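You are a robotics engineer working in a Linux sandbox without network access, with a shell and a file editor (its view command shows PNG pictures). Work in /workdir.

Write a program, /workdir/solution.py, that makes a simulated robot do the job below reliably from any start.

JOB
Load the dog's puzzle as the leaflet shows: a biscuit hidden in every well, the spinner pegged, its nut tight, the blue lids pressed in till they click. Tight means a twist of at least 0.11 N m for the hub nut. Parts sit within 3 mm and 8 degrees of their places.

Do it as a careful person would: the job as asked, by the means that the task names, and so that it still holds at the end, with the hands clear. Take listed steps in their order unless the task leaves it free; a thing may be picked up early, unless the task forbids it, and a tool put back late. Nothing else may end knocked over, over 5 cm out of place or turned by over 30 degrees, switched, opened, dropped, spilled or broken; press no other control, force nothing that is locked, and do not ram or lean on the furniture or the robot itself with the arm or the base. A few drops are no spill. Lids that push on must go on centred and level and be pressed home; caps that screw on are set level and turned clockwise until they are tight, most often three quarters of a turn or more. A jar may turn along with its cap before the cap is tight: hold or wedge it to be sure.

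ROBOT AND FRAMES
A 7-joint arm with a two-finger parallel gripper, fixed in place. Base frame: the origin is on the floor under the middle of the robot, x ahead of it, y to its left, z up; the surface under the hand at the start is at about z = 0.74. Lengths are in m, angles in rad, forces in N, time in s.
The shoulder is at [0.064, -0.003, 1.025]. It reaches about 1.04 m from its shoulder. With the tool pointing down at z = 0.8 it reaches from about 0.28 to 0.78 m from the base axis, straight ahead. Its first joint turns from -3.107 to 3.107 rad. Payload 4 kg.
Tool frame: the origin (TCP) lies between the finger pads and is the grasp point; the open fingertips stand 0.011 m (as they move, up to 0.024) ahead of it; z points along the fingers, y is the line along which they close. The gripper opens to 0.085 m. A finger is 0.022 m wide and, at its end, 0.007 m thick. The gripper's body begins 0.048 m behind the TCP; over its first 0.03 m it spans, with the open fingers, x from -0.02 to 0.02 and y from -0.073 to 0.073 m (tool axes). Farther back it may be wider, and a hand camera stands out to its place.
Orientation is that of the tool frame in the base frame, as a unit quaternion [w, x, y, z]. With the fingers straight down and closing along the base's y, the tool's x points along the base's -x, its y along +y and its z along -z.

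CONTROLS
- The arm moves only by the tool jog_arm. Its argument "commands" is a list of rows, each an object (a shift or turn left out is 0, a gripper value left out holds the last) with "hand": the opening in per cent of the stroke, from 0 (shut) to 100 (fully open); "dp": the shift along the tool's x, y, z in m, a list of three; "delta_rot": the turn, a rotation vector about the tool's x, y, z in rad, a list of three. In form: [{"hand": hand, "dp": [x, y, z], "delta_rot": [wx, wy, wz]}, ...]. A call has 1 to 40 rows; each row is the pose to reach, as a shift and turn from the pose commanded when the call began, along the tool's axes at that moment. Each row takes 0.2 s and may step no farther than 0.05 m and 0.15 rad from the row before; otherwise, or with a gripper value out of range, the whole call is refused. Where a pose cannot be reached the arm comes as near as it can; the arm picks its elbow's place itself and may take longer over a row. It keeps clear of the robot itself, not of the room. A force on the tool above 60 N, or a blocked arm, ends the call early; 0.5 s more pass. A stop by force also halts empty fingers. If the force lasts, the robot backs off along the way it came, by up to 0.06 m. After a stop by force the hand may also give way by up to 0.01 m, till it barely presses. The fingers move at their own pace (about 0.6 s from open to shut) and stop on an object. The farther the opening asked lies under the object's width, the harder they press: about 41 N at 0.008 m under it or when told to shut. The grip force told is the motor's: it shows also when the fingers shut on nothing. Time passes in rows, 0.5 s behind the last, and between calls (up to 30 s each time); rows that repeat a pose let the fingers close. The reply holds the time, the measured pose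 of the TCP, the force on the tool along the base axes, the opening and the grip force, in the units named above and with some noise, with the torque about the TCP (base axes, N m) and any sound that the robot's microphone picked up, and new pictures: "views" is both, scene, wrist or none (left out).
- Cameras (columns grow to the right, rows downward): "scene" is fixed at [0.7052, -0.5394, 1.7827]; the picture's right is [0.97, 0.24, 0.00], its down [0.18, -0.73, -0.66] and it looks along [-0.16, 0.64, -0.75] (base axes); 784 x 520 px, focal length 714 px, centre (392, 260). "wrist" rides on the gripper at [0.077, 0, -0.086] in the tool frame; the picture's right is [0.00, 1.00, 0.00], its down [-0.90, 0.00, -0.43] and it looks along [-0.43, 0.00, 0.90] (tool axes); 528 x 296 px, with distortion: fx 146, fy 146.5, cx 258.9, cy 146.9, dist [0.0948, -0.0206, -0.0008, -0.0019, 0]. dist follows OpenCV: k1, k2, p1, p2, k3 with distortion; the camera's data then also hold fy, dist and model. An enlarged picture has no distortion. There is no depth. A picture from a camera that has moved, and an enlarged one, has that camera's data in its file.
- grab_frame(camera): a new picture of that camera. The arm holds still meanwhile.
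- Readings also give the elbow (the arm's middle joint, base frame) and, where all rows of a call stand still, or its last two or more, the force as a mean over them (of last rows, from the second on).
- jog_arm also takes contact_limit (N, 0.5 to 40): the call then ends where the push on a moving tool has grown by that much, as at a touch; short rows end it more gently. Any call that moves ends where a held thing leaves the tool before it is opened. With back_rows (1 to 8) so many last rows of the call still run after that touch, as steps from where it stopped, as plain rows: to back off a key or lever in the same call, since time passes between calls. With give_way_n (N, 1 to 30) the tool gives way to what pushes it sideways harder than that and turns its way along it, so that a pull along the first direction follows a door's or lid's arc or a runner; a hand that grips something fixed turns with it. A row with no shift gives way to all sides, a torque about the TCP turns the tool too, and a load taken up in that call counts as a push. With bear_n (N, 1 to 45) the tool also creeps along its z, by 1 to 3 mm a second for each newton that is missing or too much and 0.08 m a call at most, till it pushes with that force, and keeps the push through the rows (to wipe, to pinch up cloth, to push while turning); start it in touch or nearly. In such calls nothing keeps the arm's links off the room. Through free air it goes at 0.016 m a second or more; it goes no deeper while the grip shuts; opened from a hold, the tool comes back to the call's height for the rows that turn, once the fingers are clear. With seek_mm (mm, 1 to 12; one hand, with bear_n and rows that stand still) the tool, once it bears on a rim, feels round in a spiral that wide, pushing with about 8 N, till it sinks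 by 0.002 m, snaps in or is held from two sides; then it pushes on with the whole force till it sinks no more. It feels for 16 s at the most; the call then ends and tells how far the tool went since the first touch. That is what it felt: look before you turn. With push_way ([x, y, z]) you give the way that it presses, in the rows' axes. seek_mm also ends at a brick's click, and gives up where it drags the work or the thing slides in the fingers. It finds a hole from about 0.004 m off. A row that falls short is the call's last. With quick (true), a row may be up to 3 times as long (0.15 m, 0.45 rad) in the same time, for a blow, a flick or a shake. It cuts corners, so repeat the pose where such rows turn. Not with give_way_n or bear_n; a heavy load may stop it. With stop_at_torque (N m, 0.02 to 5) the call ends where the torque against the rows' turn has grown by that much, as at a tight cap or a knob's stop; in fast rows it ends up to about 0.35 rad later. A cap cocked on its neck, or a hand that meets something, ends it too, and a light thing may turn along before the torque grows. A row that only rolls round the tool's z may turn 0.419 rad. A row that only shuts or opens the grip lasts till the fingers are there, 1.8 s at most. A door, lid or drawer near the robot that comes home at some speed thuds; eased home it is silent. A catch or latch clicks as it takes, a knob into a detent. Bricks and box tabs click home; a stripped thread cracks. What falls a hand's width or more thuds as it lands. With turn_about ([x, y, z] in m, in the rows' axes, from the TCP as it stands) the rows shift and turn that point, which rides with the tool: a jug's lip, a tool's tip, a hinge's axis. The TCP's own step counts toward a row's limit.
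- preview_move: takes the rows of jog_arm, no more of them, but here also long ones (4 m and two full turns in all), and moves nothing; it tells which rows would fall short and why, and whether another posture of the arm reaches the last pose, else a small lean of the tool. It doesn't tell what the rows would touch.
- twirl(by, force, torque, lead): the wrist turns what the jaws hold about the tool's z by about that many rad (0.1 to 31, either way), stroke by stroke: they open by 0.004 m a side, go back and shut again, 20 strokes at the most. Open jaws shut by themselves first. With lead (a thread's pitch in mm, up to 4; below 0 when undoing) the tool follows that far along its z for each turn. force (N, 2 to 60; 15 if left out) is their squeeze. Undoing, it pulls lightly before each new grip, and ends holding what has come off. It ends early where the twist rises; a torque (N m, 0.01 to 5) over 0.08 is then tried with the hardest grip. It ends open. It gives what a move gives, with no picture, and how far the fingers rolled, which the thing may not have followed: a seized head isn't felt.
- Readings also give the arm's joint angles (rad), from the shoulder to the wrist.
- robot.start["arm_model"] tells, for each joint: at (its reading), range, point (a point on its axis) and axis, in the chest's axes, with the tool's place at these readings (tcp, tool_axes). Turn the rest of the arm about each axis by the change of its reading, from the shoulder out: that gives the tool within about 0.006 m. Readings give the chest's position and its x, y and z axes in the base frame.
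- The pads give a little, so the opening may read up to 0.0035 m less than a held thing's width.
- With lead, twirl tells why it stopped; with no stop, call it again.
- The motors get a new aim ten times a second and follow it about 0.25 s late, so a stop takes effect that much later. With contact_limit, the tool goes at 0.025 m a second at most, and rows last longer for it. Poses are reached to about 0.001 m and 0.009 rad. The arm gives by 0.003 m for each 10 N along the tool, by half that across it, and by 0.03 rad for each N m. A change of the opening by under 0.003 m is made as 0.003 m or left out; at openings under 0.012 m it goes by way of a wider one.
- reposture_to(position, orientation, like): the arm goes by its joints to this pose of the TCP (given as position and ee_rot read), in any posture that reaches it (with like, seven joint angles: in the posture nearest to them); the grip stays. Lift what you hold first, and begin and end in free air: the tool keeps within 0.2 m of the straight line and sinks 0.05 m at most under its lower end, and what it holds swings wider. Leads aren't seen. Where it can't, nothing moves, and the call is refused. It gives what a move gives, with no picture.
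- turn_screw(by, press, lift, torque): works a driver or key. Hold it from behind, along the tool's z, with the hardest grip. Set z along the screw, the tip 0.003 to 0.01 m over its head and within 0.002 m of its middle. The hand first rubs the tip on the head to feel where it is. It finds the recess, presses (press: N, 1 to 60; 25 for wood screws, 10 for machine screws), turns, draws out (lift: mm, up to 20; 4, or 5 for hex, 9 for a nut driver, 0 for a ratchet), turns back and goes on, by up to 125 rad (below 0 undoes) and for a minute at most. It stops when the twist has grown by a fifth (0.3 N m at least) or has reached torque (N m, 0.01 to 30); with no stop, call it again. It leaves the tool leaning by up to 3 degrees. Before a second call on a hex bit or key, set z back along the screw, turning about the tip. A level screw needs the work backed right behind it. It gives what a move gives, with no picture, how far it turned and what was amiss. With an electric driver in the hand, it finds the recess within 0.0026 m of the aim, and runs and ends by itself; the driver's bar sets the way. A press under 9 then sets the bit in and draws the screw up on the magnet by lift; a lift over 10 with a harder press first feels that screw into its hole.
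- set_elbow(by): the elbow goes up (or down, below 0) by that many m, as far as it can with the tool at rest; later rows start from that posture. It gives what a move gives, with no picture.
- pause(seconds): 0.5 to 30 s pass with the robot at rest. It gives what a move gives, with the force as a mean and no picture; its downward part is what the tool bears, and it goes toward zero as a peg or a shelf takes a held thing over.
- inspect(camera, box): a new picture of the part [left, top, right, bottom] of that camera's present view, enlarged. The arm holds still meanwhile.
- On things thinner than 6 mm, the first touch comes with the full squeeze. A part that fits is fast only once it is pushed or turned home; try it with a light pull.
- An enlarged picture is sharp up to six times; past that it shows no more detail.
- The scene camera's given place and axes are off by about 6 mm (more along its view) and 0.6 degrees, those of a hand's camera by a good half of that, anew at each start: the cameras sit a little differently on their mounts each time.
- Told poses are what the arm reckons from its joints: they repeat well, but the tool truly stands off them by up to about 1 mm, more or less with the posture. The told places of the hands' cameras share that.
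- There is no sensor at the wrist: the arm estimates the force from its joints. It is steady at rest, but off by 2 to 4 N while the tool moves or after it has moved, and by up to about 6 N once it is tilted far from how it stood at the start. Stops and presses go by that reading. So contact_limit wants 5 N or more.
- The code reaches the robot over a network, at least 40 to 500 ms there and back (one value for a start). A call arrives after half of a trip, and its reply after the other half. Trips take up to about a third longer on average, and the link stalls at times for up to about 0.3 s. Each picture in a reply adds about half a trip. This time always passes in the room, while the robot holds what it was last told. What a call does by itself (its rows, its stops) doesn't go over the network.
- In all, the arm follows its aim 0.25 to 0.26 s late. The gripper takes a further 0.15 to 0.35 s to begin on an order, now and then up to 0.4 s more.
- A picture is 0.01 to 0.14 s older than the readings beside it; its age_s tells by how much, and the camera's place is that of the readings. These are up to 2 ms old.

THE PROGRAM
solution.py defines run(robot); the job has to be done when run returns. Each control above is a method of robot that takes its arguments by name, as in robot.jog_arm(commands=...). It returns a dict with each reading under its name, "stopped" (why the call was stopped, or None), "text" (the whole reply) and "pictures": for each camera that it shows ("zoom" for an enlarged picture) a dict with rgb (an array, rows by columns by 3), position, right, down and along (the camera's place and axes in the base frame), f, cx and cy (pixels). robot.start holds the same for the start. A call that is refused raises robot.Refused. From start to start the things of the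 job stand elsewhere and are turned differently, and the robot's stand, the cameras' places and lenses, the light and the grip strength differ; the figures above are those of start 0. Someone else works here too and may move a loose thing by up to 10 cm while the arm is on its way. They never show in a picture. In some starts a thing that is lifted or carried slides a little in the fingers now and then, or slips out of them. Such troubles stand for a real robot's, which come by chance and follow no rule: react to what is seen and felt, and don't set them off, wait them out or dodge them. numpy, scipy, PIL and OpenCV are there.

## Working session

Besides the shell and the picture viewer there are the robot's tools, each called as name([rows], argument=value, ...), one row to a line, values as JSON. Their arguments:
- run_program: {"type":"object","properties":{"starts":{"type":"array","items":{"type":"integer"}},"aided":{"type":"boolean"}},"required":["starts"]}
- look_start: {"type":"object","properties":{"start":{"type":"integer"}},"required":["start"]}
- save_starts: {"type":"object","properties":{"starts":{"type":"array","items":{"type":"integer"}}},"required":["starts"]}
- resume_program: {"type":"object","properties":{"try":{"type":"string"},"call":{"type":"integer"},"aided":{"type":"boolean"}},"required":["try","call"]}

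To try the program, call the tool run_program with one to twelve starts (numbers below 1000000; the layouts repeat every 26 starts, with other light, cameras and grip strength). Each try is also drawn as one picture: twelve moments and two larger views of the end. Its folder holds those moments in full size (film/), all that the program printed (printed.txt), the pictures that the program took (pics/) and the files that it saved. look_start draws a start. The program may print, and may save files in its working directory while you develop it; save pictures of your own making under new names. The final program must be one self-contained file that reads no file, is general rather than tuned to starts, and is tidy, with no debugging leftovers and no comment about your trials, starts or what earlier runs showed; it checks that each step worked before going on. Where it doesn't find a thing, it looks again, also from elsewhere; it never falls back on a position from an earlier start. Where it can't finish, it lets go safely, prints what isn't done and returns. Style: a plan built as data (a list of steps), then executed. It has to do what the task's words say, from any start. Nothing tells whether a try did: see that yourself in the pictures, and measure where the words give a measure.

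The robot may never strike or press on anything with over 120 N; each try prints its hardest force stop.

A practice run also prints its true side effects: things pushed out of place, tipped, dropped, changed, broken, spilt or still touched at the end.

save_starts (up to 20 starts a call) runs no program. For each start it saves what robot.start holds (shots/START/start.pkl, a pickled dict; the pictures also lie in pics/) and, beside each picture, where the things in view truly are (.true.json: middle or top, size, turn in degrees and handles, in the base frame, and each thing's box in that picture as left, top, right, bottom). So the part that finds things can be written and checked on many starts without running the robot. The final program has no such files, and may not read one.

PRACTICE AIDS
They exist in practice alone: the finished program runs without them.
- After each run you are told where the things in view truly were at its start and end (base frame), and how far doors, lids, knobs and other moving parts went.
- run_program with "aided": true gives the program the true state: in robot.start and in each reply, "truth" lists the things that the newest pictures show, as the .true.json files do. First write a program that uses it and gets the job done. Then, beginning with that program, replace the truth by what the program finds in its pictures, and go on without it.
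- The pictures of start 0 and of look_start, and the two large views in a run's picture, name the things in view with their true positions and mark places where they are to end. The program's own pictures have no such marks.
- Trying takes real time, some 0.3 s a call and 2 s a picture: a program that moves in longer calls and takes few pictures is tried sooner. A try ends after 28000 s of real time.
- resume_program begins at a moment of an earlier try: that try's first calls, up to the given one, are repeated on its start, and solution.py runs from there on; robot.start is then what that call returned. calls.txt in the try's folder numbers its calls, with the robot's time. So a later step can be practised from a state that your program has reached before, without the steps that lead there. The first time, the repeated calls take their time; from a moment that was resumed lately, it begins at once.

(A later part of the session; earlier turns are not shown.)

```bash
cd /workdir && cat src/30_vision*
```

```text
# ----------------------------------------------------------------------------------------- pictures and edge fits

class Mount:
    """Where a camera sits in the frame that carries it."""

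    def __init__(self, frame):
        self.frame = frame


def told_camera(picture):
    frame = pose(picture['position'])
    frame[:3, :3] = Rotation.from_matrix(np.c_[picture['right'], picture['down'], picture['along']]).as_matrix()
    return frame


class View:
    """A picture without distortion. The hand's camera is carried by the tool, the scene camera by the base."""

    def __init__(self, picture, mount, carrier=np.eye(4), hidden_by=()):
        self.rgb = np.asarray(picture['rgb'])
        self.focal = float(picture['f'])
        self.centre = np.array([picture['cx'], picture['cy']], float)
        self.mount, self.carrier = mount, carrier
        smooth = cv2.GaussianBlur(self.rgb.astype(np.float32), (0, 0), 0.8)
        self.planes, self.log = cv2.split(smooth), np.log(smooth + 25)
        self.hand_mask = self.cover(hidden_by, 3)

    def camera(self):
        return self.carrier @ self.mount.frame

    def project(self, points, camera=None):
        seen = apply(inv(self.camera() if camera is None else camera), points)
        return self.centre + self.focal * seen[..., :2] / np.maximum(seen[..., 2:], 0.005)

    def scale(self, point):
        """Pixels for a metre at this point."""
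        return self.focal / max(apply(inv(self.camera()), point)[2], 0.02)

    def on_level(self, pixel, z):
        """The point at height z that this pixel shows."""
        camera = self.camera()
        ray = camera[:3, :3] @ np.r_[(np.asarray(pixel) - self.centre) / self.focal, 1]
        return camera[:3, 3] + ray * (z - camera[2, 3]) / ray[2]

    def cover(self, solids, margin=0):
        """The mask of what these convex pieces cover."""
        mask = np.zeros(self.rgb.shape[:2], np.uint8)
        for solid in solids:
            hull = cv2.convexHull(np.clip(self.project(solid), -4000, 4000).round().astype(np.int32))
            cv2.fillConvexPoly(mask, hull, 1)
        return cv2.dilate(mask, np.ones((2 * margin + 1,) * 2, np.uint8))

    def hidden(self, covered_by=()):
        """The mask of the hand and of these pieces."""
        return self.hand_mask | self.cover(covered_by, 3) if len(covered_by) else self.hand_mask

    def channel(self, tint):
        return self.log @ np.array(tint, np.float32)


def sample(image, pixels, outside=np.nan):
    return ndimage.map_coordinates(image, [pixels[..., 1], pixels[..., 0]], order=1, cval=outside, output=float)


def rim_samples(view, frame, rims):
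    """Rim points (in frame), their pixels, and the picture's direction across the rim."""
    points, outward = rims[:, :3], rims[:, 3:]
    pixels = view.project(apply(frame, points))
    along = view.project(apply(frame, points + 1e-4 * np.cross(UP, outward))) - pixels
    across = np.c_[along[:, 1], -along[:, 0]] / (norm(along, axis=1)[:, None] + 1e-12)
    away = view.project(apply(frame, points + 1e-4 * outward)) - pixels
    return points, pixels, across * np.sign((across * away).sum(1))[:, None]


def outline_samples(view, frame, solids):
    """The like for the outline of convex pieces, with the directions pointing into them."""
    corners = [view.project(apply(frame, solid)).astype(np.float32) for solid in solids]
    hulls = [cv2.convexHull(c, returnPoints=False).ravel() for c in corners]
    found = []
    for solid, corner, first in zip(solids, corners, hulls):
        second = np.roll(first, -1)
        step = corner[second] - corner[first]
        length = norm(step, axis=1) + 1e-6
        run = np.r_[0, np.cumsum(length)]
        at = np.linspace(0, run[-1], int(np.clip(run[-1] / 4, 40, 160)), endpoint=False)
        edge = np.searchsorted(run, at, 'right') - 1
        share = ((at - run[edge]) / length[edge])[:, None]
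        points = solid[first[edge]] * (1 - share) + solid[second[edge]] * share
        pixels = view.project(apply(frame, points))
        free = np.ones(len(at), bool)
        for other, hull in zip(corners, hulls):
            if other is not corner:
                free &= [cv2.pointPolygonTest(other[hull], (float(u), float(v)), True) < -1 for u, v in pixels]
        found.append((points[free], pixels[free], (np.c_[-step[edge, 1], step[edge, 0]] / length[edge, None])[free]))
    return [np.concatenate(column) for column in zip(*found)]


@dataclass
class Edges:
    """Model points matched to the edges of one picture."""
    view: View
    points: np.ndarray
    across: np.ndarray
    found_at: np.ndarray
    visible: int

    def misses(self, frame, camera=None):
        return (self.view.project(apply(frame, self.points), camera) * self.across).sum(1) - self.found_at


def sharpen(view, pixels, across):
    """How far across from these pixels the colour changes fastest: that is where an edge lies, on any ground."""
    offsets = np.arange(-5, 6) / 2
    line = pixels[:, None] + offsets[None, :, None] * across[:, None]
    beside = across[:, None, ::-1] * (1, -1)
    colours = [sample(plane, line - beside, 0) + sample(plane, line + beside, 0) for plane in view.planes]
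    change = norm(np.gradient(colours, axis=2), axis=0)
    best = (change * np.exp(-(offsets / 3) ** 2)).argmax(axis=1).clip(1, len(offsets) - 2)
    before, peak, after = (change[np.arange(len(best)), best + k] for k in (-1, 0, 1))
    return offsets[best] + 0.25 * np.clip((before - after) / (before - 2 * peak + after - 1e-9), -1, 1)


def match_edges(view, image, samples, hidden, reach, least, signed=True):
    """Looks across each sample, reach pixels either way, for the steepest rise of the image."""
    points, pixels, across = samples
    offsets = np.arange(-2 * np.ceil(reach), 2 * np.ceil(reach) + 1) / 2
    line = pixels[:, None] + offsets[None, :, None] * across[:, None]
    visible = sample(hidden, pixels, 1) == 0
    left, right = (sample(image, line + side * across[:, None, ::-1] * (1, -1)) for side in (-1, 1))
    slope = np.gradient(left + right, axis=1)
    slope = np.nan_to_num(slope if signed else abs(slope)) * (sample(hidden, line, 1) == 0)
    peaks = slope > least + 0.75 * abs(left - right)
    peaks[:, 1:-1] &= (slope[:, 1:-1] >= slope[:, :-2]) & (slope[:, 1:-1] > slope[:, 2:])
    peaks[:, [0, -1]] = False
    offset = offsets[np.argmax(peaks * slope * (1 - 0.5 * (offsets / offsets[-1]) ** 2), axis=1)]
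    offset = offset + sharpen(view, pixels + offset[:, None] * across, across)
    good = visible & peaks.any(axis=1)
    return Edges(view, points[good], across[good], ((pixels * across).sum(1) + offset)[good], int(visible.sum()))


def board_matcher(view, covered_by=()):
    """A function that matches the board's rims in this picture, for a pose and a reach in m."""
    image = view.channel((0, 0.7, 0.3))

    def match(frame, reach):
        hidden = view.hidden([*covered_by, apply(frame, STUD_SOLID)])
        return match_edges(view, image, rim_samples(view, frame, BOARD_EDGES), hidden,
                           max(2.5, reach * view.scale(frame[:3, 3])), 0.015)
    return match


def part_matcher(view, kind, floor=0.0):
    """The like for a part's outline above a floor and for the near side of its rims.

    A biscuit may be lighter or darker than the table.
    """
    image = view.channel(kind.tint)

    def match(frame, reach):
        outline = outline_samples(view, frame, kind.solids)
        samples = [[column[apply(frame, outline[0])[:, 2] > floor] for column in outline]]
        eye = apply(inv(frame), view.camera()[:3, 3])
        for rim in kind.rims if eye[2] > kind.height else ():
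            found = rim_samples(view, frame, rim[rim[:, 3:] @ eye > 0])
            over = view.cover([apply(frame, solid) for solid in kind.solids if solid[:, 2].max() > rim[0, 2] + 1 * MM], 2)
            samples.append([column[sample(over, found[1], 1) == 0] for column in found])
        return match_edges(view, image, [np.concatenate(column) for column in zip(*samples)], view.hidden(),
                           max(2.5, reach * view.scale(frame[:3, 3])), 0.01, signed=kind is not BISCUIT)
    return match


def top_matcher(view, kind):
    """The like for the top of a biscuit in a well, which is lighter than the gap round it."""
    image = -view.channel(kind.tint)

    def match(frame, reach):
        return match_edges(view, image, rim_samples(view, frame, kind.rims[0]), view.hidden(),
                           max(2.5, reach * view.scale(frame[:3, 3])), 0.015)
    return match


def solve(misses, start, spreads, tolerance):
    """Robust Gauss-Newton steps; spreads tell how far each unknown may be expected to lie from zero."""
    x = start.copy()
    for _ in range(4):
        miss = misses(x)
        slopes = np.stack([(misses(x + step) - miss) / 1e-6 for step in 1e-6 * np.eye(len(x))], axis=1)
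        weights = 0.5 / (1 + (miss / tolerance) ** 2)
        x -= np.linalg.solve(slopes.T @ (weights[:, None] * slopes) + np.diag(spreads ** -2.0),
                             slopes.T @ (weights * miss) + x / spreads ** 2)
    return x


def fit_pose(matchers, guess, spreads, reaches, axes=None, mount_spreads=()):
    """Fits a pose to edges. Returns it and, for each picture, the share of the visible edges that lie on the model.

    The spreads are those of a shift and a turn along axes (a pose; the guess if left out). With mount_spreads the
    camera's mount is fitted too, and updated.
    """
    axes = guess if axes is None else axes
    rest = inv(axes) @ guess
    spreads = np.r_[spreads, mount_spreads]
    x, frame, edges = np.zeros(len(spreads)), guess, []

    def misses(trial):
        moved = axes @ pose(trial[:3], trial[3:6]) @ rest
        change = pose(trial[6:9] - x[6:9], trial[9:] - x[9:]) if len(mount_spreads) else np.eye(4)
        return np.concatenate([e.misses(moved, e.view.camera() @ change) for e in edges])

    for reach in reaches:
        edges = [match(frame, reach) for match in matchers]
        better = solve(misses, x, spreads, max(0.6, 0.25 * reach * edges[0].view.scale(frame[:3, 3])))
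        if len(mount_spreads):
            mount = edges[0].view.mount
            mount.frame = mount.frame @ pose(better[6:9] - x[6:9], better[9:] - x[9:])
        x = better
        frame = axes @ pose(x[:3], x[3:6]) @ rest
    shares = [(abs(e.misses(frame)) < max(1.0, 0.35 * MM * e.view.scale(frame[:3, 3]))).sum() / max(e.visible, 30)
              for e in edges]
    return frame, np.array(shares)


class Grid:
    """A square piece of a level plane, as seen from above: rows run along y, columns along x."""

    def __init__(self, middle, half, cell):
        self.corner, self.cell = np.asarray(middle[:2]) - half, cell
        self.size = int(round(2 * half / cell)) + 1
        self.xy = self.corner + cell * np.stack(np.meshgrid(*[np.arange(self.size)] * 2), axis=-1)

    def cells(self, points):
        return (np.asarray(points)[..., :2] - self.corner) / self.cell

    def warp(self, view, image, z, outside=0):
        """The image of a view as it would lie on the plane at height z."""
        camera = inv(view.camera())
        onto = np.c_[camera[:3, 0] * self.cell, camera[:3, 1] * self.cell, apply(camera, np.r_[self.corner, z])]
        lens = np.array([[view.focal, 0, view.centre[0]], [0, view.focal, view.centre[1]], [0, 0, 1]])
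        top = cv2.warpPerspective(image, lens @ onto, (self.size,) * 2, flags=cv2.INTER_LINEAR | cv2.WARP_INVERSE_MAP,
                                  borderMode=cv2.BORDER_REPLICATE if outside is None else cv2.BORDER_CONSTANT,
                                  borderValue=outside or 0)
        if outside is not None:
            steps = np.arange(self.size)
            top[onto[2, 0] * steps + onto[2, 1] * steps[:, None] + onto[2, 2] <= 0] = outside
        return top

    def seen(self, view, z, covered_by=()):
        free = 1 - view.hidden(covered_by)
        return self.warp(view, free.astype(np.float32), z) > 0.99


def board_pattern(cell, yaw):
    """The board from above, light with dark wells on a darker ground."""
    half = int(0.17 / cell)
    grid = Grid((0, 0), half * cell, cell)
    xy = grid.xy @ spin(yaw)[:2, :2]
    beyond = (abs(xy) - BOARD_HALF).max(axis=-1)
    pattern = np.where(beyond < 0, 1.0, 0.0)
    for spot, radius in [(w, 14) for w in SPINNER_WELLS + TRACK_WELLS] + [(w, 17) for w in LID_WELLS] + [(PEG_HOLE, 7)]:
        pattern[norm(xy - np.array(spot) * MM, axis=-1) < radius * MM] = 0
    region = beyond < 0.012
    pattern = (pattern - ndimage.gaussian_filter(pattern, 0.012 / cell)) * region
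    pattern[region] -= pattern[region].mean()
    return pattern.astype(np.float32)


def search_board(view, z, middle, half, covered_by=()):
    """The pose at which the board fits this picture best, and the share of its edges that do."""
    grid = Grid(middle, half, 4 * MM)
    top = grid.warp(view, view.channel((0, 0.7, 0.3)), z, None)
    detail = np.tanh((top - cv2.GaussianBlur(top, (0, 0), 3)) / 0.12) * grid.seen(view, z, covered_by)
    guesses = []
    for yaw in np.arange(0, 2 * np.pi, np.pi / 45):
        score = cv2.filter2D(detail.astype(np.float32), -1, board_pattern(grid.cell, yaw), borderType=cv2.BORDER_CONSTANT)
        _, best, _, (column, row) = cv2.minMaxLoc(score)
        guesses.append((best, pose([*grid.xy[row, column], z], (0, 0, yaw))))
    guesses.sort(key=lambda guess: -guess[0])
    fits = [fit_pose([board_matcher(view, covered_by)], guess, (0.02, 0.02, 0.01, 0.01, 0.01, 0.1),
                     np.array([8, 5, 3, 2, 1]) * MM) for _, guess in guesses[:5]]
    frame, shares = max(fits, key=lambda fit: fit[1][0])
    return frame, shares[0]
```

```bash
cd /workdir && cat src/35_find* src/36_room*
```

```text
# -------------------------------------------------------------------------------------------------- finding parts

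BAKED = (1, 0.8, -1)                # the tint that tells a biscuit's top from wood
WHITE = np.array([0.08, 0.06])      # its colour in the room's light


def spot_parts(kind, views, grid, level, covered_by):
    """Spots that stand out all round as such a part would, the clearest first."""
    total, count = np.zeros((2, grid.size, grid.size))
    face = level + kind.face
    tint, margin = (BAKED, 2 * MM) if kind is BISCUIT else (kind.tint, 4 * MM)
    ring = (kind.radius + margin) / grid.cell * np.array([heading(a)[1::-1] for a in np.arange(12) * np.pi / 6])
    disc = cv2.getStructuringElement(cv2.MORPH_ELLIPSE, (2 * int(0.8 * kind.radius / grid.cell) + 1,) * 2)
    for view in views:
        top = grid.warp(view, view.channel(tint), face, None)
        seen = ndimage.minimum_filter(grid.seen(view, face, covered_by), int(min(1.5 * kind.radius, 0.03) / grid.cell))
        around = np.sort([np.roll(top, tuple(step), (0, 1)) for step in ring.round().astype(int)], axis=0)
        total += seen * (cv2.filter2D(top, -1, disc / disc.sum()) - around[-6:-2].mean(axis=0))
        count += seen
    score = total / np.maximum(count + 0.5, 1)
    peaks = (score == ndimage.maximum_filter(score, int(2.5 * kind.radius / grid.cell))) & (score > kind.contrast)
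    return grid.xy[peaks][np.argsort(-score[peaks])]


def resting(kind, xy, level, tilt=0.0, towards=0.0, twist=0.0):
    """A part that rests on a level with its middle over xy, tipped towards a direction."""
    frame = spin(towards) @ pitch(tilt) @ spin(twist)
    middle = apply(frame, UP * kind.height / 2)
    lowest = apply(frame, np.vstack(kind.solids))[:, 2].min()
    return Part(kind, shifted(frame, (xy[0] - middle[0], xy[1] - middle[1], level - lowest)))


def showing(views, part):
    """Those of the views that show this part free of the hand and the picture's border."""
    corners = block((-1, 1), (-1, 1), [0]) * min(0.7 * part.kind.radius, 13 * MM) + part.middle()
    return [view for view in views if sample(view.hidden(), view.project(corners), 1).max() == 0]


def has_colour(part, views, floor=0.0):
    """Whether the pictures show the part's colour, paler or deeper, where it is taken to be and above a floor."""
    solids = [np.maximum(solid, (-np.inf, -np.inf, floor)) for solid in part.solids()]
    logs = np.vstack([view.log[view.cover(solids) > view.hidden()] for view in views])
    shades = WHITE + np.linspace(0.75, 1.5, 6)[:, None] * (part.kind.colour - WHITE)
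    return len(logs) > 0 and norm(np.median(-np.diff(logs), axis=0) - shades, axis=1).min() < 0.2


def clearest(parts):
    return max(parts, key=lambda part: part.share)


def refit(guess, views, slack, sink, tip, matcher=part_matcher):
    """Fits a part that may lie off the guess by about slack sideways, sink in height and tip in its tilt."""
    kind = guess.kind
    turn = 0.3 if kind.sides or not guess.upright() else 1e-4
    frame, shares = fit_pose([matcher(view, kind) for view in views], guess.pose, (slack, slack, sink, tip, tip, turn),
                             np.r_[np.geomspace(1.3 * slack, 1 * MM, 4), 0.8 * MM], pose(guess.middle()))
    return Part(kind, frame, shares.mean())


def turns_of(part, views):
    """The turns of a part about its own axis that are worth a fit: for the spinner, that which shows its holes."""
    kind = part.kind
    if kind is not SPINNER:
        yaws = np.arange(0, 2 * np.pi / kind.sides, 0.4) if kind.sides else [0]
        return [Part(kind, part.pose @ spin(yaw)) for yaw in yaws]
    holes = np.vstack([rim[:, :3] - rim[:, 3:] * inward for rim in kind.rims[:2] for inward in (3 * MM, 6 * MM)])
    frames = [part.pose @ spin(yaw) for yaw in np.arange(0, 2 * np.pi, 0.04)]
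    points, paleness = np.array([apply(frame, holes) for frame in frames]), 0
    for view in views:
        green = sample(np.where(view.hidden(), np.nan, view.channel(kind.tint)), view.project(points))
        if np.isfinite(green).any():
            paleness += np.nansum(np.nanmedian(green) - green, axis=1)
    return [Part(kind, frames[np.argmax(paleness)])]


def fit_upright(kind, views, xy, level):
    guess = resting(kind, xy, level)
    sink = 4 * MM if kind is BISCUIT else 1 * MM
    if kind in (SPINNER, PEG):
        guess = refit(guess, views, 12 * MM, sink, 0.002)
    return clearest(refit(turned, views, 5 * MM, sink, 0.002) for turned in turns_of(guess, views))


def fit_resting(kind, views, xy, level):
    """Fits a part near xy on a level, whether it stands, leans on something or lies."""
    flat = fit_upright(kind, views, xy, level)
    if kind is NUT:
        over = clearest(refit(resting(kind, xy, level, np.pi, way), views, 5 * MM, 1 * MM, 0.002) for way in (0, 0.35, 0.7))
        flat = max(flat, over, key=lambda part: part.share - 50 * abs(part.bottom() - level) + 0.02 * part.upright())
    if flat.share > 0.8:
        return flat
    ways, fits = np.arange(10) * np.pi / 5, []
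    for way in ways:
        leaning = resting(kind, xy, level, 0.4 if kind is BISCUIT else 0.25, way, yaw_of(flat.pose) - way)
        fits.append(refit(leaning, views, 6 * MM, 3 * MM, 0.25))
        fits += [refit(resting(kind, xy, level, tilt, way), views, 6 * MM, 1 * MM, 0.01) for tilt in kind.tilts]
    tipped = refit(clearest(fits), views, 2 * MM, 1 * MM, 0.03)
    if kind is BISCUIT and tilt_of(tipped.pose) > np.pi / 2:
        tipped.pose = tipped.pose @ pose(kind.height * UP, (np.pi, 0, 0))
    return tipped if tipped.share > flat.share + 0.08 and -3 * MM < tipped.bottom() - level < 9 * MM else flat


def find_parts(kind, views, grid, level, covered_by, tipped):
    """Parts of this kind that the pictures show on a level; with tipped, also those that don't stand upright."""
    found = []
    for rank, xy in enumerate(spot_parts(kind, views, grid, level, covered_by)[:40 if kind is BISCUIT else 12]):
        guess = resting(kind, xy, level)
        near = showing(views, guess)
        if near and (kind is PEG or has_colour(guess, near)):
            part = (fit_resting if tipped and rank < 12 else fit_upright)(kind, near, xy, level)
            if part.share > (0.42 if part.upright() else 0.55) and has_colour(part, near):
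                found.append(part)
    return found


def fit_held(guess, view, slide, tip):
    """Fits a part given in the tool's frame, which may have slid along the pads and tipped between them."""
    kind = guess.kind
    axes = view.carrier @ pose(apply(guess.pose, kind.waist * UP))
    frame, shares = fit_pose([part_matcher(view, kind)], view.carrier @ guess.pose,
                             (max(slide, 1 * MM), 1 * MM, slide, 0.003, tip, 0.05 if kind.sides else 1e-4),
                             np.geomspace(max(slide, 2 * MM), 0.8 * MM, 5), axes)
    return Part(kind, inv(view.carrier) @ frame, shares[0])


def find_slide(held, view):
    """The part in the fingers, however it has slid or tipped there."""
    waist = pose(apply(held.pose, held.kind.waist * UP))
    found = fit_held(held, view, 3 * MM, 0.05)
    if found.share > 0.8:
        return found
    other = clearest(fit_held(held.moved(waist @ pose((x * MM, 0, z * MM), (0, tip, 0)) @ inv(waist)), view, 4 * MM, 0.15)
                     for x, z in ((0, 0), (0, 6), (-5, 3), (5, 3)) for tip in (0, -0.3, 0.3))
    return other if other.share > found.share + 0.08 else found


# ------------------------------------------------------------------------------------------------------ obstacles

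REDNESS, LIGHTNESS = (1, -1, 0), (0.4, 0.4, 0.2)


def outside(*beyond):
    """The distance from a body, given how far a point lies beyond each of its bounds; below zero inside."""
    return norm(np.clip(beyond, 0, None), axis=0) + np.max(beyond, axis=0).clip(None, 0)


@dataclass
class Slab:
    """A wall, or a card that leans back. Its frame stands in the middle of its foot, with x pointing out of it."""
    foot: np.ndarray
    half_length: float
    slope: float

    def distances(self, points):
        x, y, z = apply(inv(self.foot), points).T
        ahead, beside = x * np.sin(self.slope) + z * np.cos(self.slope), abs(y) - self.half_length
        return outside(ahead, beside)

    def solid(self):
        back, top = -0.3 * np.cos(self.slope), 0.3 * np.sin(self.slope)
        return apply(self.foot, [(x, y, z) for x, z in ((0, 0), (back, top)) for y in (-self.half_length, self.half_length)])


def slope_of(views, foot, half_length):
    """The slope at which the pictures agree on what is printed behind a foot line; upright where they never do."""
    along, up = np.meshgrid(np.arange(-half_length, half_length, 3 * MM), np.arange(0.02, 0.17, 3 * MM))
    lights = [np.where(view.hidden(), np.nan, view.channel(LIGHTNESS)) for view in views]
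    best = (0.45, np.pi / 2)
    for slope in np.radians(np.arange(40, 85, 1.5)):
        points = apply(foot, np.stack([-up * np.cos(slope), along, up * np.sin(slope)], axis=-1))
        faces = [sample(light, view.project(points)) for view, light in zip(views, lights)]
        faces = [face - ndimage.gaussian_filter(face, 3, truncate=2) for face in faces]
        pairs = np.hstack([np.array([a.ravel(), b.ravel()]) for a, b in combinations(faces, 2)])
        pairs = pairs[:, np.isfinite(pairs).all(axis=0)]
        if pairs.shape[1] > 500 and pairs.std() > 0.04:
            best = max(best, (np.corrcoef(pairs)[0, 1], slope))
    return best[1]


def find_slabs(views, board):
    """Walls and cards, from the long straight lines at which the table gives way to something pale in all pictures."""
    table = board[2, 3] - BOARD_THICKNESS
    grid = Grid(board[:3, 3], 0.66, 3 * MM)
    tops = [[np.where(grid.seen(view, table, [board_solid(board)]), grid.warp(view, view.channel(tint), table), np.nan)
             .astype(np.float32) for tint in (REDNESS, LIGHTNESS)] for view in views]
    middle = (grid.size - 1) / 2
    lines = []
    for degrees in np.arange(0, 360):
        turn = cv2.getRotationMatrix2D((middle, middle), float(degrees), 1)
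        steps = []
        for top in tops:
            red, light = (cv2.warpAffine(image, turn, image.shape, flags=cv2.INTER_NEAREST, borderValue=np.nan) for image in top)
            steps.append(np.minimum(np.roll(red, -2, 1) - np.roll(red, 2, 1), np.roll(light, 5, 1) - np.roll(light, -5, 1) + 0.05))
        step = np.nan_to_num(np.fmin.reduce(steps)).clip(0, 0.2)[:, :int(middle)]
        step[:, :6] = 0
        column = step.sum(axis=0).argmax()
        rows = ndimage.binary_closing(ndimage.binary_opening(step[:, column] > 0.07, np.ones(4)), np.ones(25))
        runs, count = ndimage.label(rows)
        if count:
            run = np.flatnonzero(runs == np.bincount(runs)[1:].argmax() + 1)
            offset = (np.array([column, run.mean(), middle]) - middle) * grid.cell
            foot = pose([*board[:2, 3], table], (0, 0, np.radians(degrees))) @ pose(offset)
            lines.append((step[run, column].sum(), foot, len(run) * grid.cell / 2))
    slabs = []
    for _, foot, half_length in sorted(lines, key=lambda found: -found[0]):
        if half_length > 0.13 and all(slab.distances(foot[None, :3, 3])[0] > 0.03 for slab in slabs):
            slope = slope_of(views, foot, half_length)
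            slabs.append(Slab(foot, half_length + (0.015 if slope < np.pi / 2 else 0.2), slope))
    return slabs


def find_jars(views, board):
    """Open jars as (x, y, radius, top), from their pale rims, which line up in the pictures at the right height."""
    table = board[2, 3] - BOARD_THICKNESS
    grid = Grid(board[:3, 3], 0.66, 3 * MM)
    distance = np.hypot(*np.mgrid[-15:16, -15:16]) * grid.cell
    on, off = (np.exp(-((abs(distance - 0.024) - away) / 0.003) ** 2) for away in (0, 0.009))
    ring = on / on.sum() - off / off.sum()
    levels = table + np.arange(0.08, 0.15, 0.004)
    scores = []
    for level in levels:
        ridges = [cv2.morphologyEx(grid.warp(view, view.channel((-0.3, 0, 1)), level, None), cv2.MORPH_TOPHAT, np.ones((5, 5)))
                  .clip(0, 0.15) * grid.seen(view, level) for view in views]
        scores.append(np.sort([cv2.filter2D(ridge, -1, ring) for ridge in ridges], axis=0)[-2])
    best, level = np.max(scores, axis=0), levels[np.argmax(scores, axis=0)]
    peaks = (best == ndimage.maximum_filter(best, 31)) & (best > 0.05)
    return [(x, y, 0.036, top + 0.005) for (x, y), top in zip(grid.xy[peaks], level[peaks])]
```

```bash
cd /workdir && cat src/40_arm* src/45_plan*
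```

```text
# ------------------------------------------------------------------------------------------------------------ arm

SHOULDER = np.array([0.06, 0.0, 1.025])
UPPER_ARM, FOREARM, HAND_LENGTH = 0.4208, 0.3143, 0.3095
STROKE = 0.085
JOINT_LOWS = np.array([-3.0, -2.1, -3.0, 0.15, -3.0, 0.2, -2.85])
JOINT_HIGHS = np.array([3.0, 2.1, 3.0, 2.45, 3.0, 1.98, 2.85])
CAMERA_MOUNT = pose((0.0768, 0, -0.0863)) @ pitch(-0.4448) @ spin(np.pi / 2)


def azimuth(place):
    return np.arctan2(place[1] - SHOULDER[1], place[0] - SHOULDER[0])


def radius_of(place):
    return norm(place[:2] - SHOULDER[:2])


def posture(tool, slack=0.0):
    """The joint angles for this pose of the tool, with the elbow up; None if it is out of reach."""
    wrist = tool[:3, 3] - HAND_LENGTH * tool[:3, 2] - SHOULDER
    bend = (wrist @ wrist - UPPER_ARM ** 2 - FOREARM ** 2) / (2 * UPPER_ARM * FOREARM)
    if abs(bend) >= 1:
        return None
    base, elbow = np.arctan2(wrist[1], wrist[0]), np.arccos(bend)
    lift = np.arctan2(norm(wrist[:2]), wrist[2]) - np.arctan2(FOREARM * np.sin(elbow), UPPER_ARM + FOREARM * bend)
    hand = (spin(base) @ pitch(lift + elbow)).T @ tool
    joints = np.array([base, lift, 0, elbow, -np.arctan2(hand[1, 2], hand[0, 2]), np.arccos(np.clip(hand[2, 2], -1, 1)),
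                       np.arctan2(hand[2, 1], hand[2, 0])])
    return joints if (joints > JOINT_LOWS - slack).all() and (joints < JOINT_HIGHS + slack).all() else None


def tool_at(joints):
    frame = pose(SHOULDER, (0, 0, joints[0]))
    for (bend, twist), length in zip(joints[1:].reshape(3, 2), (UPPER_ARM, FOREARM, HAND_LENGTH)):
        frame = frame @ pitch(bend) @ pose(length * UP, -twist * UP)
    return frame @ spin(np.pi)


def line(start, end, step, turn_step=0.12):
    """Poses on the straight way from start to end, without the start."""
    way = inv(start) @ end
    turn = turn_of(way)
    count = int(np.ceil(max(norm(way[:3, 3]) / step, norm(turn) / turn_step, 1)))
    return [start @ pose(way[:3, 3] * share, turn * share) for share in np.arange(1, count + 1) / count]


class Arm:
    """The robot's controls in terms of poses. It keeps the pose last commanded (aim) and the one read (tool)."""

    def __init__(self, robot):
        self.robot = robot
        self.lens = robot.start['pictures']['wrist']
        self.mount = Mount(CAMERA_MOUNT)
        self.clicks = 0
        self.note(robot.start)
        self.aim = self.tool

    def note(self, reply):
        w, x, y, z = reply['ee_rot']
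        self.tool = pose(reply['position'], Rotation.from_quat([x, y, z, w]).as_rotvec())
        self.joints = np.array(reply['joint angles'])
        self.gap = reply['finger_gap']
        self.force = np.array(reply['force'])
        self.stopped = reply['stopped']
        self.text = reply['text']
        self.clicks += any(line.startswith('heard') and ('snap' in line or 'click' in line) for line in self.text.splitlines())

    def jog(self, poses, gap=None, **options):
        """Runs through these poses; returns whether it got to the end."""
        for first in range(0, len(poses), 40):
            steps = [inv(self.aim) @ p for p in poses[first:first + 40]]
            rows = [{'dp': step[:3, 3].tolist(), 'delta_rot': turn_of(step).tolist()} for step in steps]
            if gap is not None:
                rows = [{**row, 'hand': float(np.clip(100 * gap / STROKE, 0, 100))} for row in rows]
            self.note(self.robot.jog_arm(commands=rows, **options))
            self.aim = self.tool if self.stopped else self.aim @ steps[-1]
            if self.stopped:
                return False
        return True

    def move(self, target, step=0.02, gap=None, **options):
        return self.jog(line(self.aim, target, step) + [target] * 2, gap, **options)

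    def bear(self, force, poses=()):
        """Goes down till it pushes with this force, and runs through the poses while it does."""
        self.jog([*poses] or [self.aim] * 2, bear_n=force, push_way=(-self.aim[2, :3]).tolist())
        self.aim = shifted(self.aim, UP * (self.tool - self.aim)[2, 3])

    def open_to(self, gap):
        self.jog([self.aim] * 3, gap)

    def swing(self, target, like=None):
        """Goes to a pose by the joints."""
        x, y, z, w = Rotation.from_matrix(target[:3, :3]).as_quat()
        like = posture(target) if like is None else like
        self.note(self.robot.reposture_to(position=target[:3, 3].tolist(), orientation=[w, x, y, z], like=like.tolist()))
        self.aim = self.tool if self.stopped else target
        return not self.stopped

    def twirl(self, **options):
        self.note(self.robot.twirl(**options))
        self.aim = self.tool

    def rest(self, seconds=0.5):
        self.note(self.robot.pause(seconds=seconds))

    def look(self, points=None, most_zoom=5.0):
        """An enlarged picture of the hand's camera that takes in these points, or all that it sees."""
        size = np.array(self.lens['rgb'].shape[1::-1], float)
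        middle, zoom = size / 2, 1.0
        if points is not None:
            seen = apply(inv(self.tool @ self.mount.frame), points)
            rays = np.c_[np.clip(seen[:, :2] / np.maximum(seen[:, 2:], 0.01), -1.6, 1.6), np.ones(len(seen))]
            lens = np.array([[self.lens['f'], 0, self.lens['cx']], [0, self.lens['fy'], self.lens['cy']], [0, 0, 1]])
            pixels = cv2.projectPoints(rays, np.zeros(3), np.zeros(3), lens, np.asarray(self.lens['dist']))[0][:, 0]
            low, high = pixels.min(axis=0).clip(0, size), pixels.max(axis=0).clip(0, size)
            middle, zoom = (low + high) / 2, np.clip((size / (high - low + 1)).min(), 1, most_zoom)
        half = size / zoom / 2
        middle = middle.clip(half, size - half)
        box = np.r_[middle - half, middle + half].round().astype(int).tolist()
        picture = self.robot.inspect(camera='wrist', box=box)['pictures']['zoom']
        carrier = told_camera(picture) @ inv(CAMERA_MOUNT)
        carrier[:3, 3] = self.tool[:3, 3]
        return View(picture, self.mount, carrier, [apply(carrier, solid) for solid in hand_solids(self.gap)])


# ------------------------------------------------------------------------------------------------- ways and grips

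TRAVEL = 0.085          # how high over the table parts are carried: above all that the board may hold
PLAY = 6 * MM           # between each open finger and the part
LEANS = np.r_[0, np.arange(-0.75, -0.1, 0.15), np.arange(0.15, 1.0, 0.1)]
YAWS = np.arange(36) * np.pi / 18


class Room:
    """What is known to stand on the table."""

    def __init__(self, board):
        middle = board[:3, 3]
        outward = heading(azimuth(middle))
        self.board = board
        self.place = board if board[:3, 1] @ outward > 0 else board @ spin(np.pi)       # y points away from the robot
        self.home = middle - max(0.12, radius_of(middle) - 0.5) * outward + 0.297 * UP  # in free air
        self.slabs, self.jars, self.loose = [], [], []
        self.seated = {}    # for each seat, the part in it, in the board's frame
        self.free = []      # spots from which parts were taken, each with a cost for the doubt that it is flat

    @property
    def table(self):
        return self.board[2, 3] - BOARD_THICKNESS

    def parts_in_board(self):
        return [part.moved(self.board) for part in self.seated.values()]

    def on_board(self, part):
        return (abs(apply(inv(self.board), part.middle())[:2]) < BOARD_HALF).all()

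    def level_under(self, part):
        """The height of what a part stands on: the table's or the board's if it is near that."""
        levels = np.array([self.table, self.board[2, 3]])
        level = levels[abs(levels - part.bottom()).argmin()]
        return level if abs(level - part.bottom()) < 3 * MM else max(part.bottom(), self.table)

    def big_solids(self):
        jars = [lathe((r / MM, self.table / MM), (r / MM, top / MM)) + (x, y, 0) for x, y, r, top in self.jars]
        return [board_solid(self.board)] + [slab.solid() for slab in self.slabs] + jars

    def posts(self, without):
        """Upright cylinders (x, y, radius, top) round the jars, the stud and the parts, with a margin."""
        solids = [apply(self.board, STUD_SOLID)]
        for part in [part for part in self.loose if not self.on_board(part)] + self.parts_in_board():
            if without is None or not part.is_at(without):
                solids += part.solids()
        posts = [(x, y, radius + 8 * MM, top + 8 * MM) for x, y, radius, top in self.jars]
        for solid in solids:
            middle = solid.mean(axis=0)[:2]
            posts.append((*middle, norm(solid[:, :2] - middle, axis=1).max() + 2 * MM, solid[:, 2].max() + 2 * MM))
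        return posts

    def clearance(self, tools, balls, without=None, floor=0.0):
        """For each pose of the tool, how far the balls that it carries keep from everything and from a floor."""
        points = np.concatenate([apply(tool, balls[:, :3]) for tool in tools])
        radii = np.tile(balls[:, 3], len(tools))
        x, y, z = apply(inv(self.board), points).T
        distances = [outside(abs(x) - BOARD_HALF[0], abs(y) - BOARD_HALF[1], z) - 2 * MM]
        distances += [slab.distances(points) - 8 * MM for slab in self.slabs]
        distances += [outside(norm(points[:, :2] - (x, y), axis=1) - radius, points[:, 2] - top)
                      for x, y, radius, top in self.posts(without)]
        distances.append(points[:, 2] - self.table - np.where(radii > 0.02, max(floor, 0.02), floor or -1))
        return (np.min(distances, axis=0) - radii).reshape(len(tools), -1).min(axis=1)

    def rise(self, frame):
        """The way straight up that takes a part from this pose to the height for travel."""
        return UP * max(self.table + TRAVEL - frame[2, 3], 0.015)

    def costs(self, tools, gap, rise, without=None):
        """How awkward it is to work at each of these poses and to rise from it; infinite where it can't be done."""
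        clearance = self.clearance(tools, hand_balls(gap), without)
        costs = np.where(clearance < 0, np.inf, (1 - clearance.clip(0, 0.012) / 0.012) ** 2)
        for index in np.flatnonzero(clearance >= 0):
            costs[index] += strain(tools[index], rise)
        return costs


def strain(tool, rise):
    """How awkward this pose and the way up from it are for the arm."""
    low, high = posture(tool), posture(shifted(tool, rise))
    if low is None or high is None or abs(low - high).max() > 1:
        return np.inf
    lean = np.pi - tilt_of(tool)
    return 3 * lean ** 2 + 4 * max(0, 0.7 - high[3]) ** 2 + 0.02 * low[6] ** 2 + max(0, abs(low[6]) - 2.3) ** 2


def lean_on(hold):
    """How far the fingers lean against the axis of a part that they hold like this."""
    return np.pi - tilt_of(hold)


def grip_at(part, yaw, lean):
    """The tool's pose for gripping a part: the low corners of the pads reach down as far as is safe."""
    kind, tilt = part.kind, tilt_of(part.pose)
    spot = apply(part.pose, kind.waist * UP)
    spot[2] = max(part.bottom() + 3 * MM, spot[2] - kind.waist + kind.grip_floor)
    if kind is BISCUIT and 0.13 < tilt < 1.3:
        spot[2] = part.bottom() + 7 * MM
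    across = -7 * MM * np.clip(lean / 0.35, -1, 1)
    spot[2] += (11 * MM - abs(across)) * abs(np.sin(lean))
    return tool_pose(spot, yaw, lean) @ pose((-across, 0, -fingertip(kind.width)))


def grip_yaws(part):
    """The directions in which the pads lie flat on the part."""
    if np.sin(tilt_of(part.pose)) < 0.13:
        return YAWS
    return np.arctan2(part.pose[1, 2], part.pose[0, 2]) + np.array([0, np.pi, -0.2, 0.2, np.pi - 0.2, np.pi + 0.2])


def best_seating(room, held, seat):
    """The cost and the tool's pose of the best way to bring a held part to a seat."""
    kind = held.kind
    if lean_on(held.pose) > kind.most_lean or (kind is NUT and norm(held.pose[:2, 3]) > 2 * MM):
        return np.inf, None
    yaws = np.arange(4) * np.pi / 2 if kind is SLIDER else YAWS
    tips = (0, -0.3, 0.3) if kind is BISCUIT else (0,)
    about = pose(held.middle())
    tools = [seat @ spin(yaw) @ inv(held.pose) @ about @ pitch(tip) @ inv(about) for tip in tips for yaw in yaws]
    costs = room.costs(tools, kind.width + PLAY, room.rise(seat)) + np.repeat(np.abs(tips) * 5, len(yaws))
    if kind is SPINNER:
        costs[1:] += 1.5
    return costs.min(), tools[costs.argmin()]


def best_grip(room, part, seat=None, leans=LEANS):
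    """The cost and the tool's pose of the best grip on a part that is to go to a seat, if need be by way of a new grip."""
    tools = [grip_at(part, yaw, lean) for lean in leans for yaw in grip_yaws(part)]
    costs = room.costs(tools, part.kind.width + 2 * PLAY, room.rise(part.pose), part)
    best, known = (np.inf, None), {}
    for index in np.argsort(costs):
        if costs[index] >= best[0]:
            break
        held = part.moved(inv(tools[index]))
        alike = index if part.kind in (SPINNER, SLIDER) else tuple(held.pose[:3, 2].round(2))
        if alike not in known:
            known[alike] = 0 if seat is None else min(best_seating(room, held, seat)[0], 8 + 8 * lean_on(held.pose) ** 2)
        cost = costs[index] + known[alike] + 10 * abs(held.pose[1, 2])
        if cost < best[0]:
            best = (cost, tools[index])
    return best


def best_rest(room, held):
    """The tool's pose that stands a held part on a free spot as upright as can be, where it is easy to grip again."""
    balls, best = np.vstack([hand_balls(held.kind.width + PLAY), held_balls(held)]), (np.inf, None)
    for spot, doubt in room.free:
        turns = [tool_pose((0, 0, 0), yaw, lean) for lean in LEANS for yaw in YAWS[::3]]
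        parts = [held.moved(turn) for turn in turns]
        tools = [shifted(turn, spot - (*part.middle()[:2], part.bottom())) for turn, part in zip(turns, parts)]
        costs = room.costs(tools, held.kind.width + PLAY, room.rise(pose(spot))) + doubt
        costs += 20 * np.array([tilt_of(part.pose) for part in parts])
        costs += 3 * min(best_grip(room, resting(held.kind, spot, spot[2]), leans=[0])[0], 3)
        costs[[lowest_of(tool, balls) < spot[2] - 2.5 * MM for tool in tools]] = np.inf
        costs[room.clearance(tools, held_balls(held)) < 0] = np.inf
        if costs.min() < best[0]:
            best = (costs.min(), tools[costs.argmin()])
    return best[1]


def held_balls(held):
    """Balls that cover a part in the hand."""
    if held is None:
        return np.zeros((0, 4))
    points = np.vstack([solid[::4] for solid in held.solids()])
    return np.c_[points, np.full(len(points), 2 * MM)]


def lowest_of(tool, balls):
    return (apply(tool, balls[:, :3])[:, 2] - balls[:, 3]).min()


def sweep(start, end):
    """The tool's poses on the way from one posture to another."""
    count = int(np.ceil(abs(end - start) @ (40, 40, 20, 30, 15, 15, 9))) + 1
    return [tool_at(start + (end - start) * share) for share in np.arange(1, count + 1) / count]


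def find_way(room, start, goal, balls):
    """Postures that lead from one pose of the tool to another clear of everything, as low as that can be done."""
    ends = [posture(start, slack=0.3), posture(goal)]
    if ends[0] is None or ends[1] is None:
        raise Trouble('the place is out of reach')
    nodes = list(ends)
    for tool, joints in zip((start, goal), ends):
        inward = -heading(azimuth(tool[:3, 3]))
        nodes += [posture(shifted(tool, rise * UP + back * inward))
                  for rise, back in ((0.04, 0), (0.04, 0.03), (0.11, 0.03), (0.11, 0.12), (0.2, 0.1))]
        nodes.append(posture(tool_pose(room.home, azimuth(room.home) + np.clip(joints[6], -2.8, 2.8))))
    nodes = [node for node in nodes if node is not None]
    floor = TRAVEL - 0.015
    least = min(4 * MM, room.clearance([start, goal], balls, floor=floor).min() - 1 * MM)
    lengths = np.array([[0.3 + norm((a - b) * (1, 1, 1, 1, 0.4, 0.4, 0.2)) for a in nodes] for b in nodes])
    while True:
        totals, before = dijkstra(lengths, indices=0, return_predecessors=True)
        if not np.isfinite(totals[1]):
            raise Trouble('there is no clear way')
        way = [1]
        while way[0]:
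            way.insert(0, before[way[0]])
        legs = [sweep(nodes[a], nodes[b]) for a, b in zip(way, way[1:])]
        blocked = [index for index, leg in enumerate(legs) if room.clearance(leg, balls, floor=floor).min() < least]
        if not blocked:
            return [nodes[index] for index in way[1:]]
        for index in blocked:
            lengths[way[index], way[index + 1]] = np.inf


def vantage(room, point, height, yaws, lean, aside=0.0):
    """A pose in free air that has the hand's camera this high over a point and so far aside, or near to that."""
    options = []
    for share in np.arange(0, 1.01, 0.1):
        place = np.r_[(1 - share) * point[:2] + share * room.home[:2], point[2] + height]
        for yaw in yaws:
            tool = tool_pose(place, yaw, lean)
            options.append((share, shifted(tool, place + aside * heading(yaw) - (tool @ CAMERA_MOUNT)[:3, 3])))
    shares, tools = zip(*options)
    costs = room.costs(tools, STROKE, 0 * UP) + 3 * np.array(shares)
    return tools[costs.argmin()]
```

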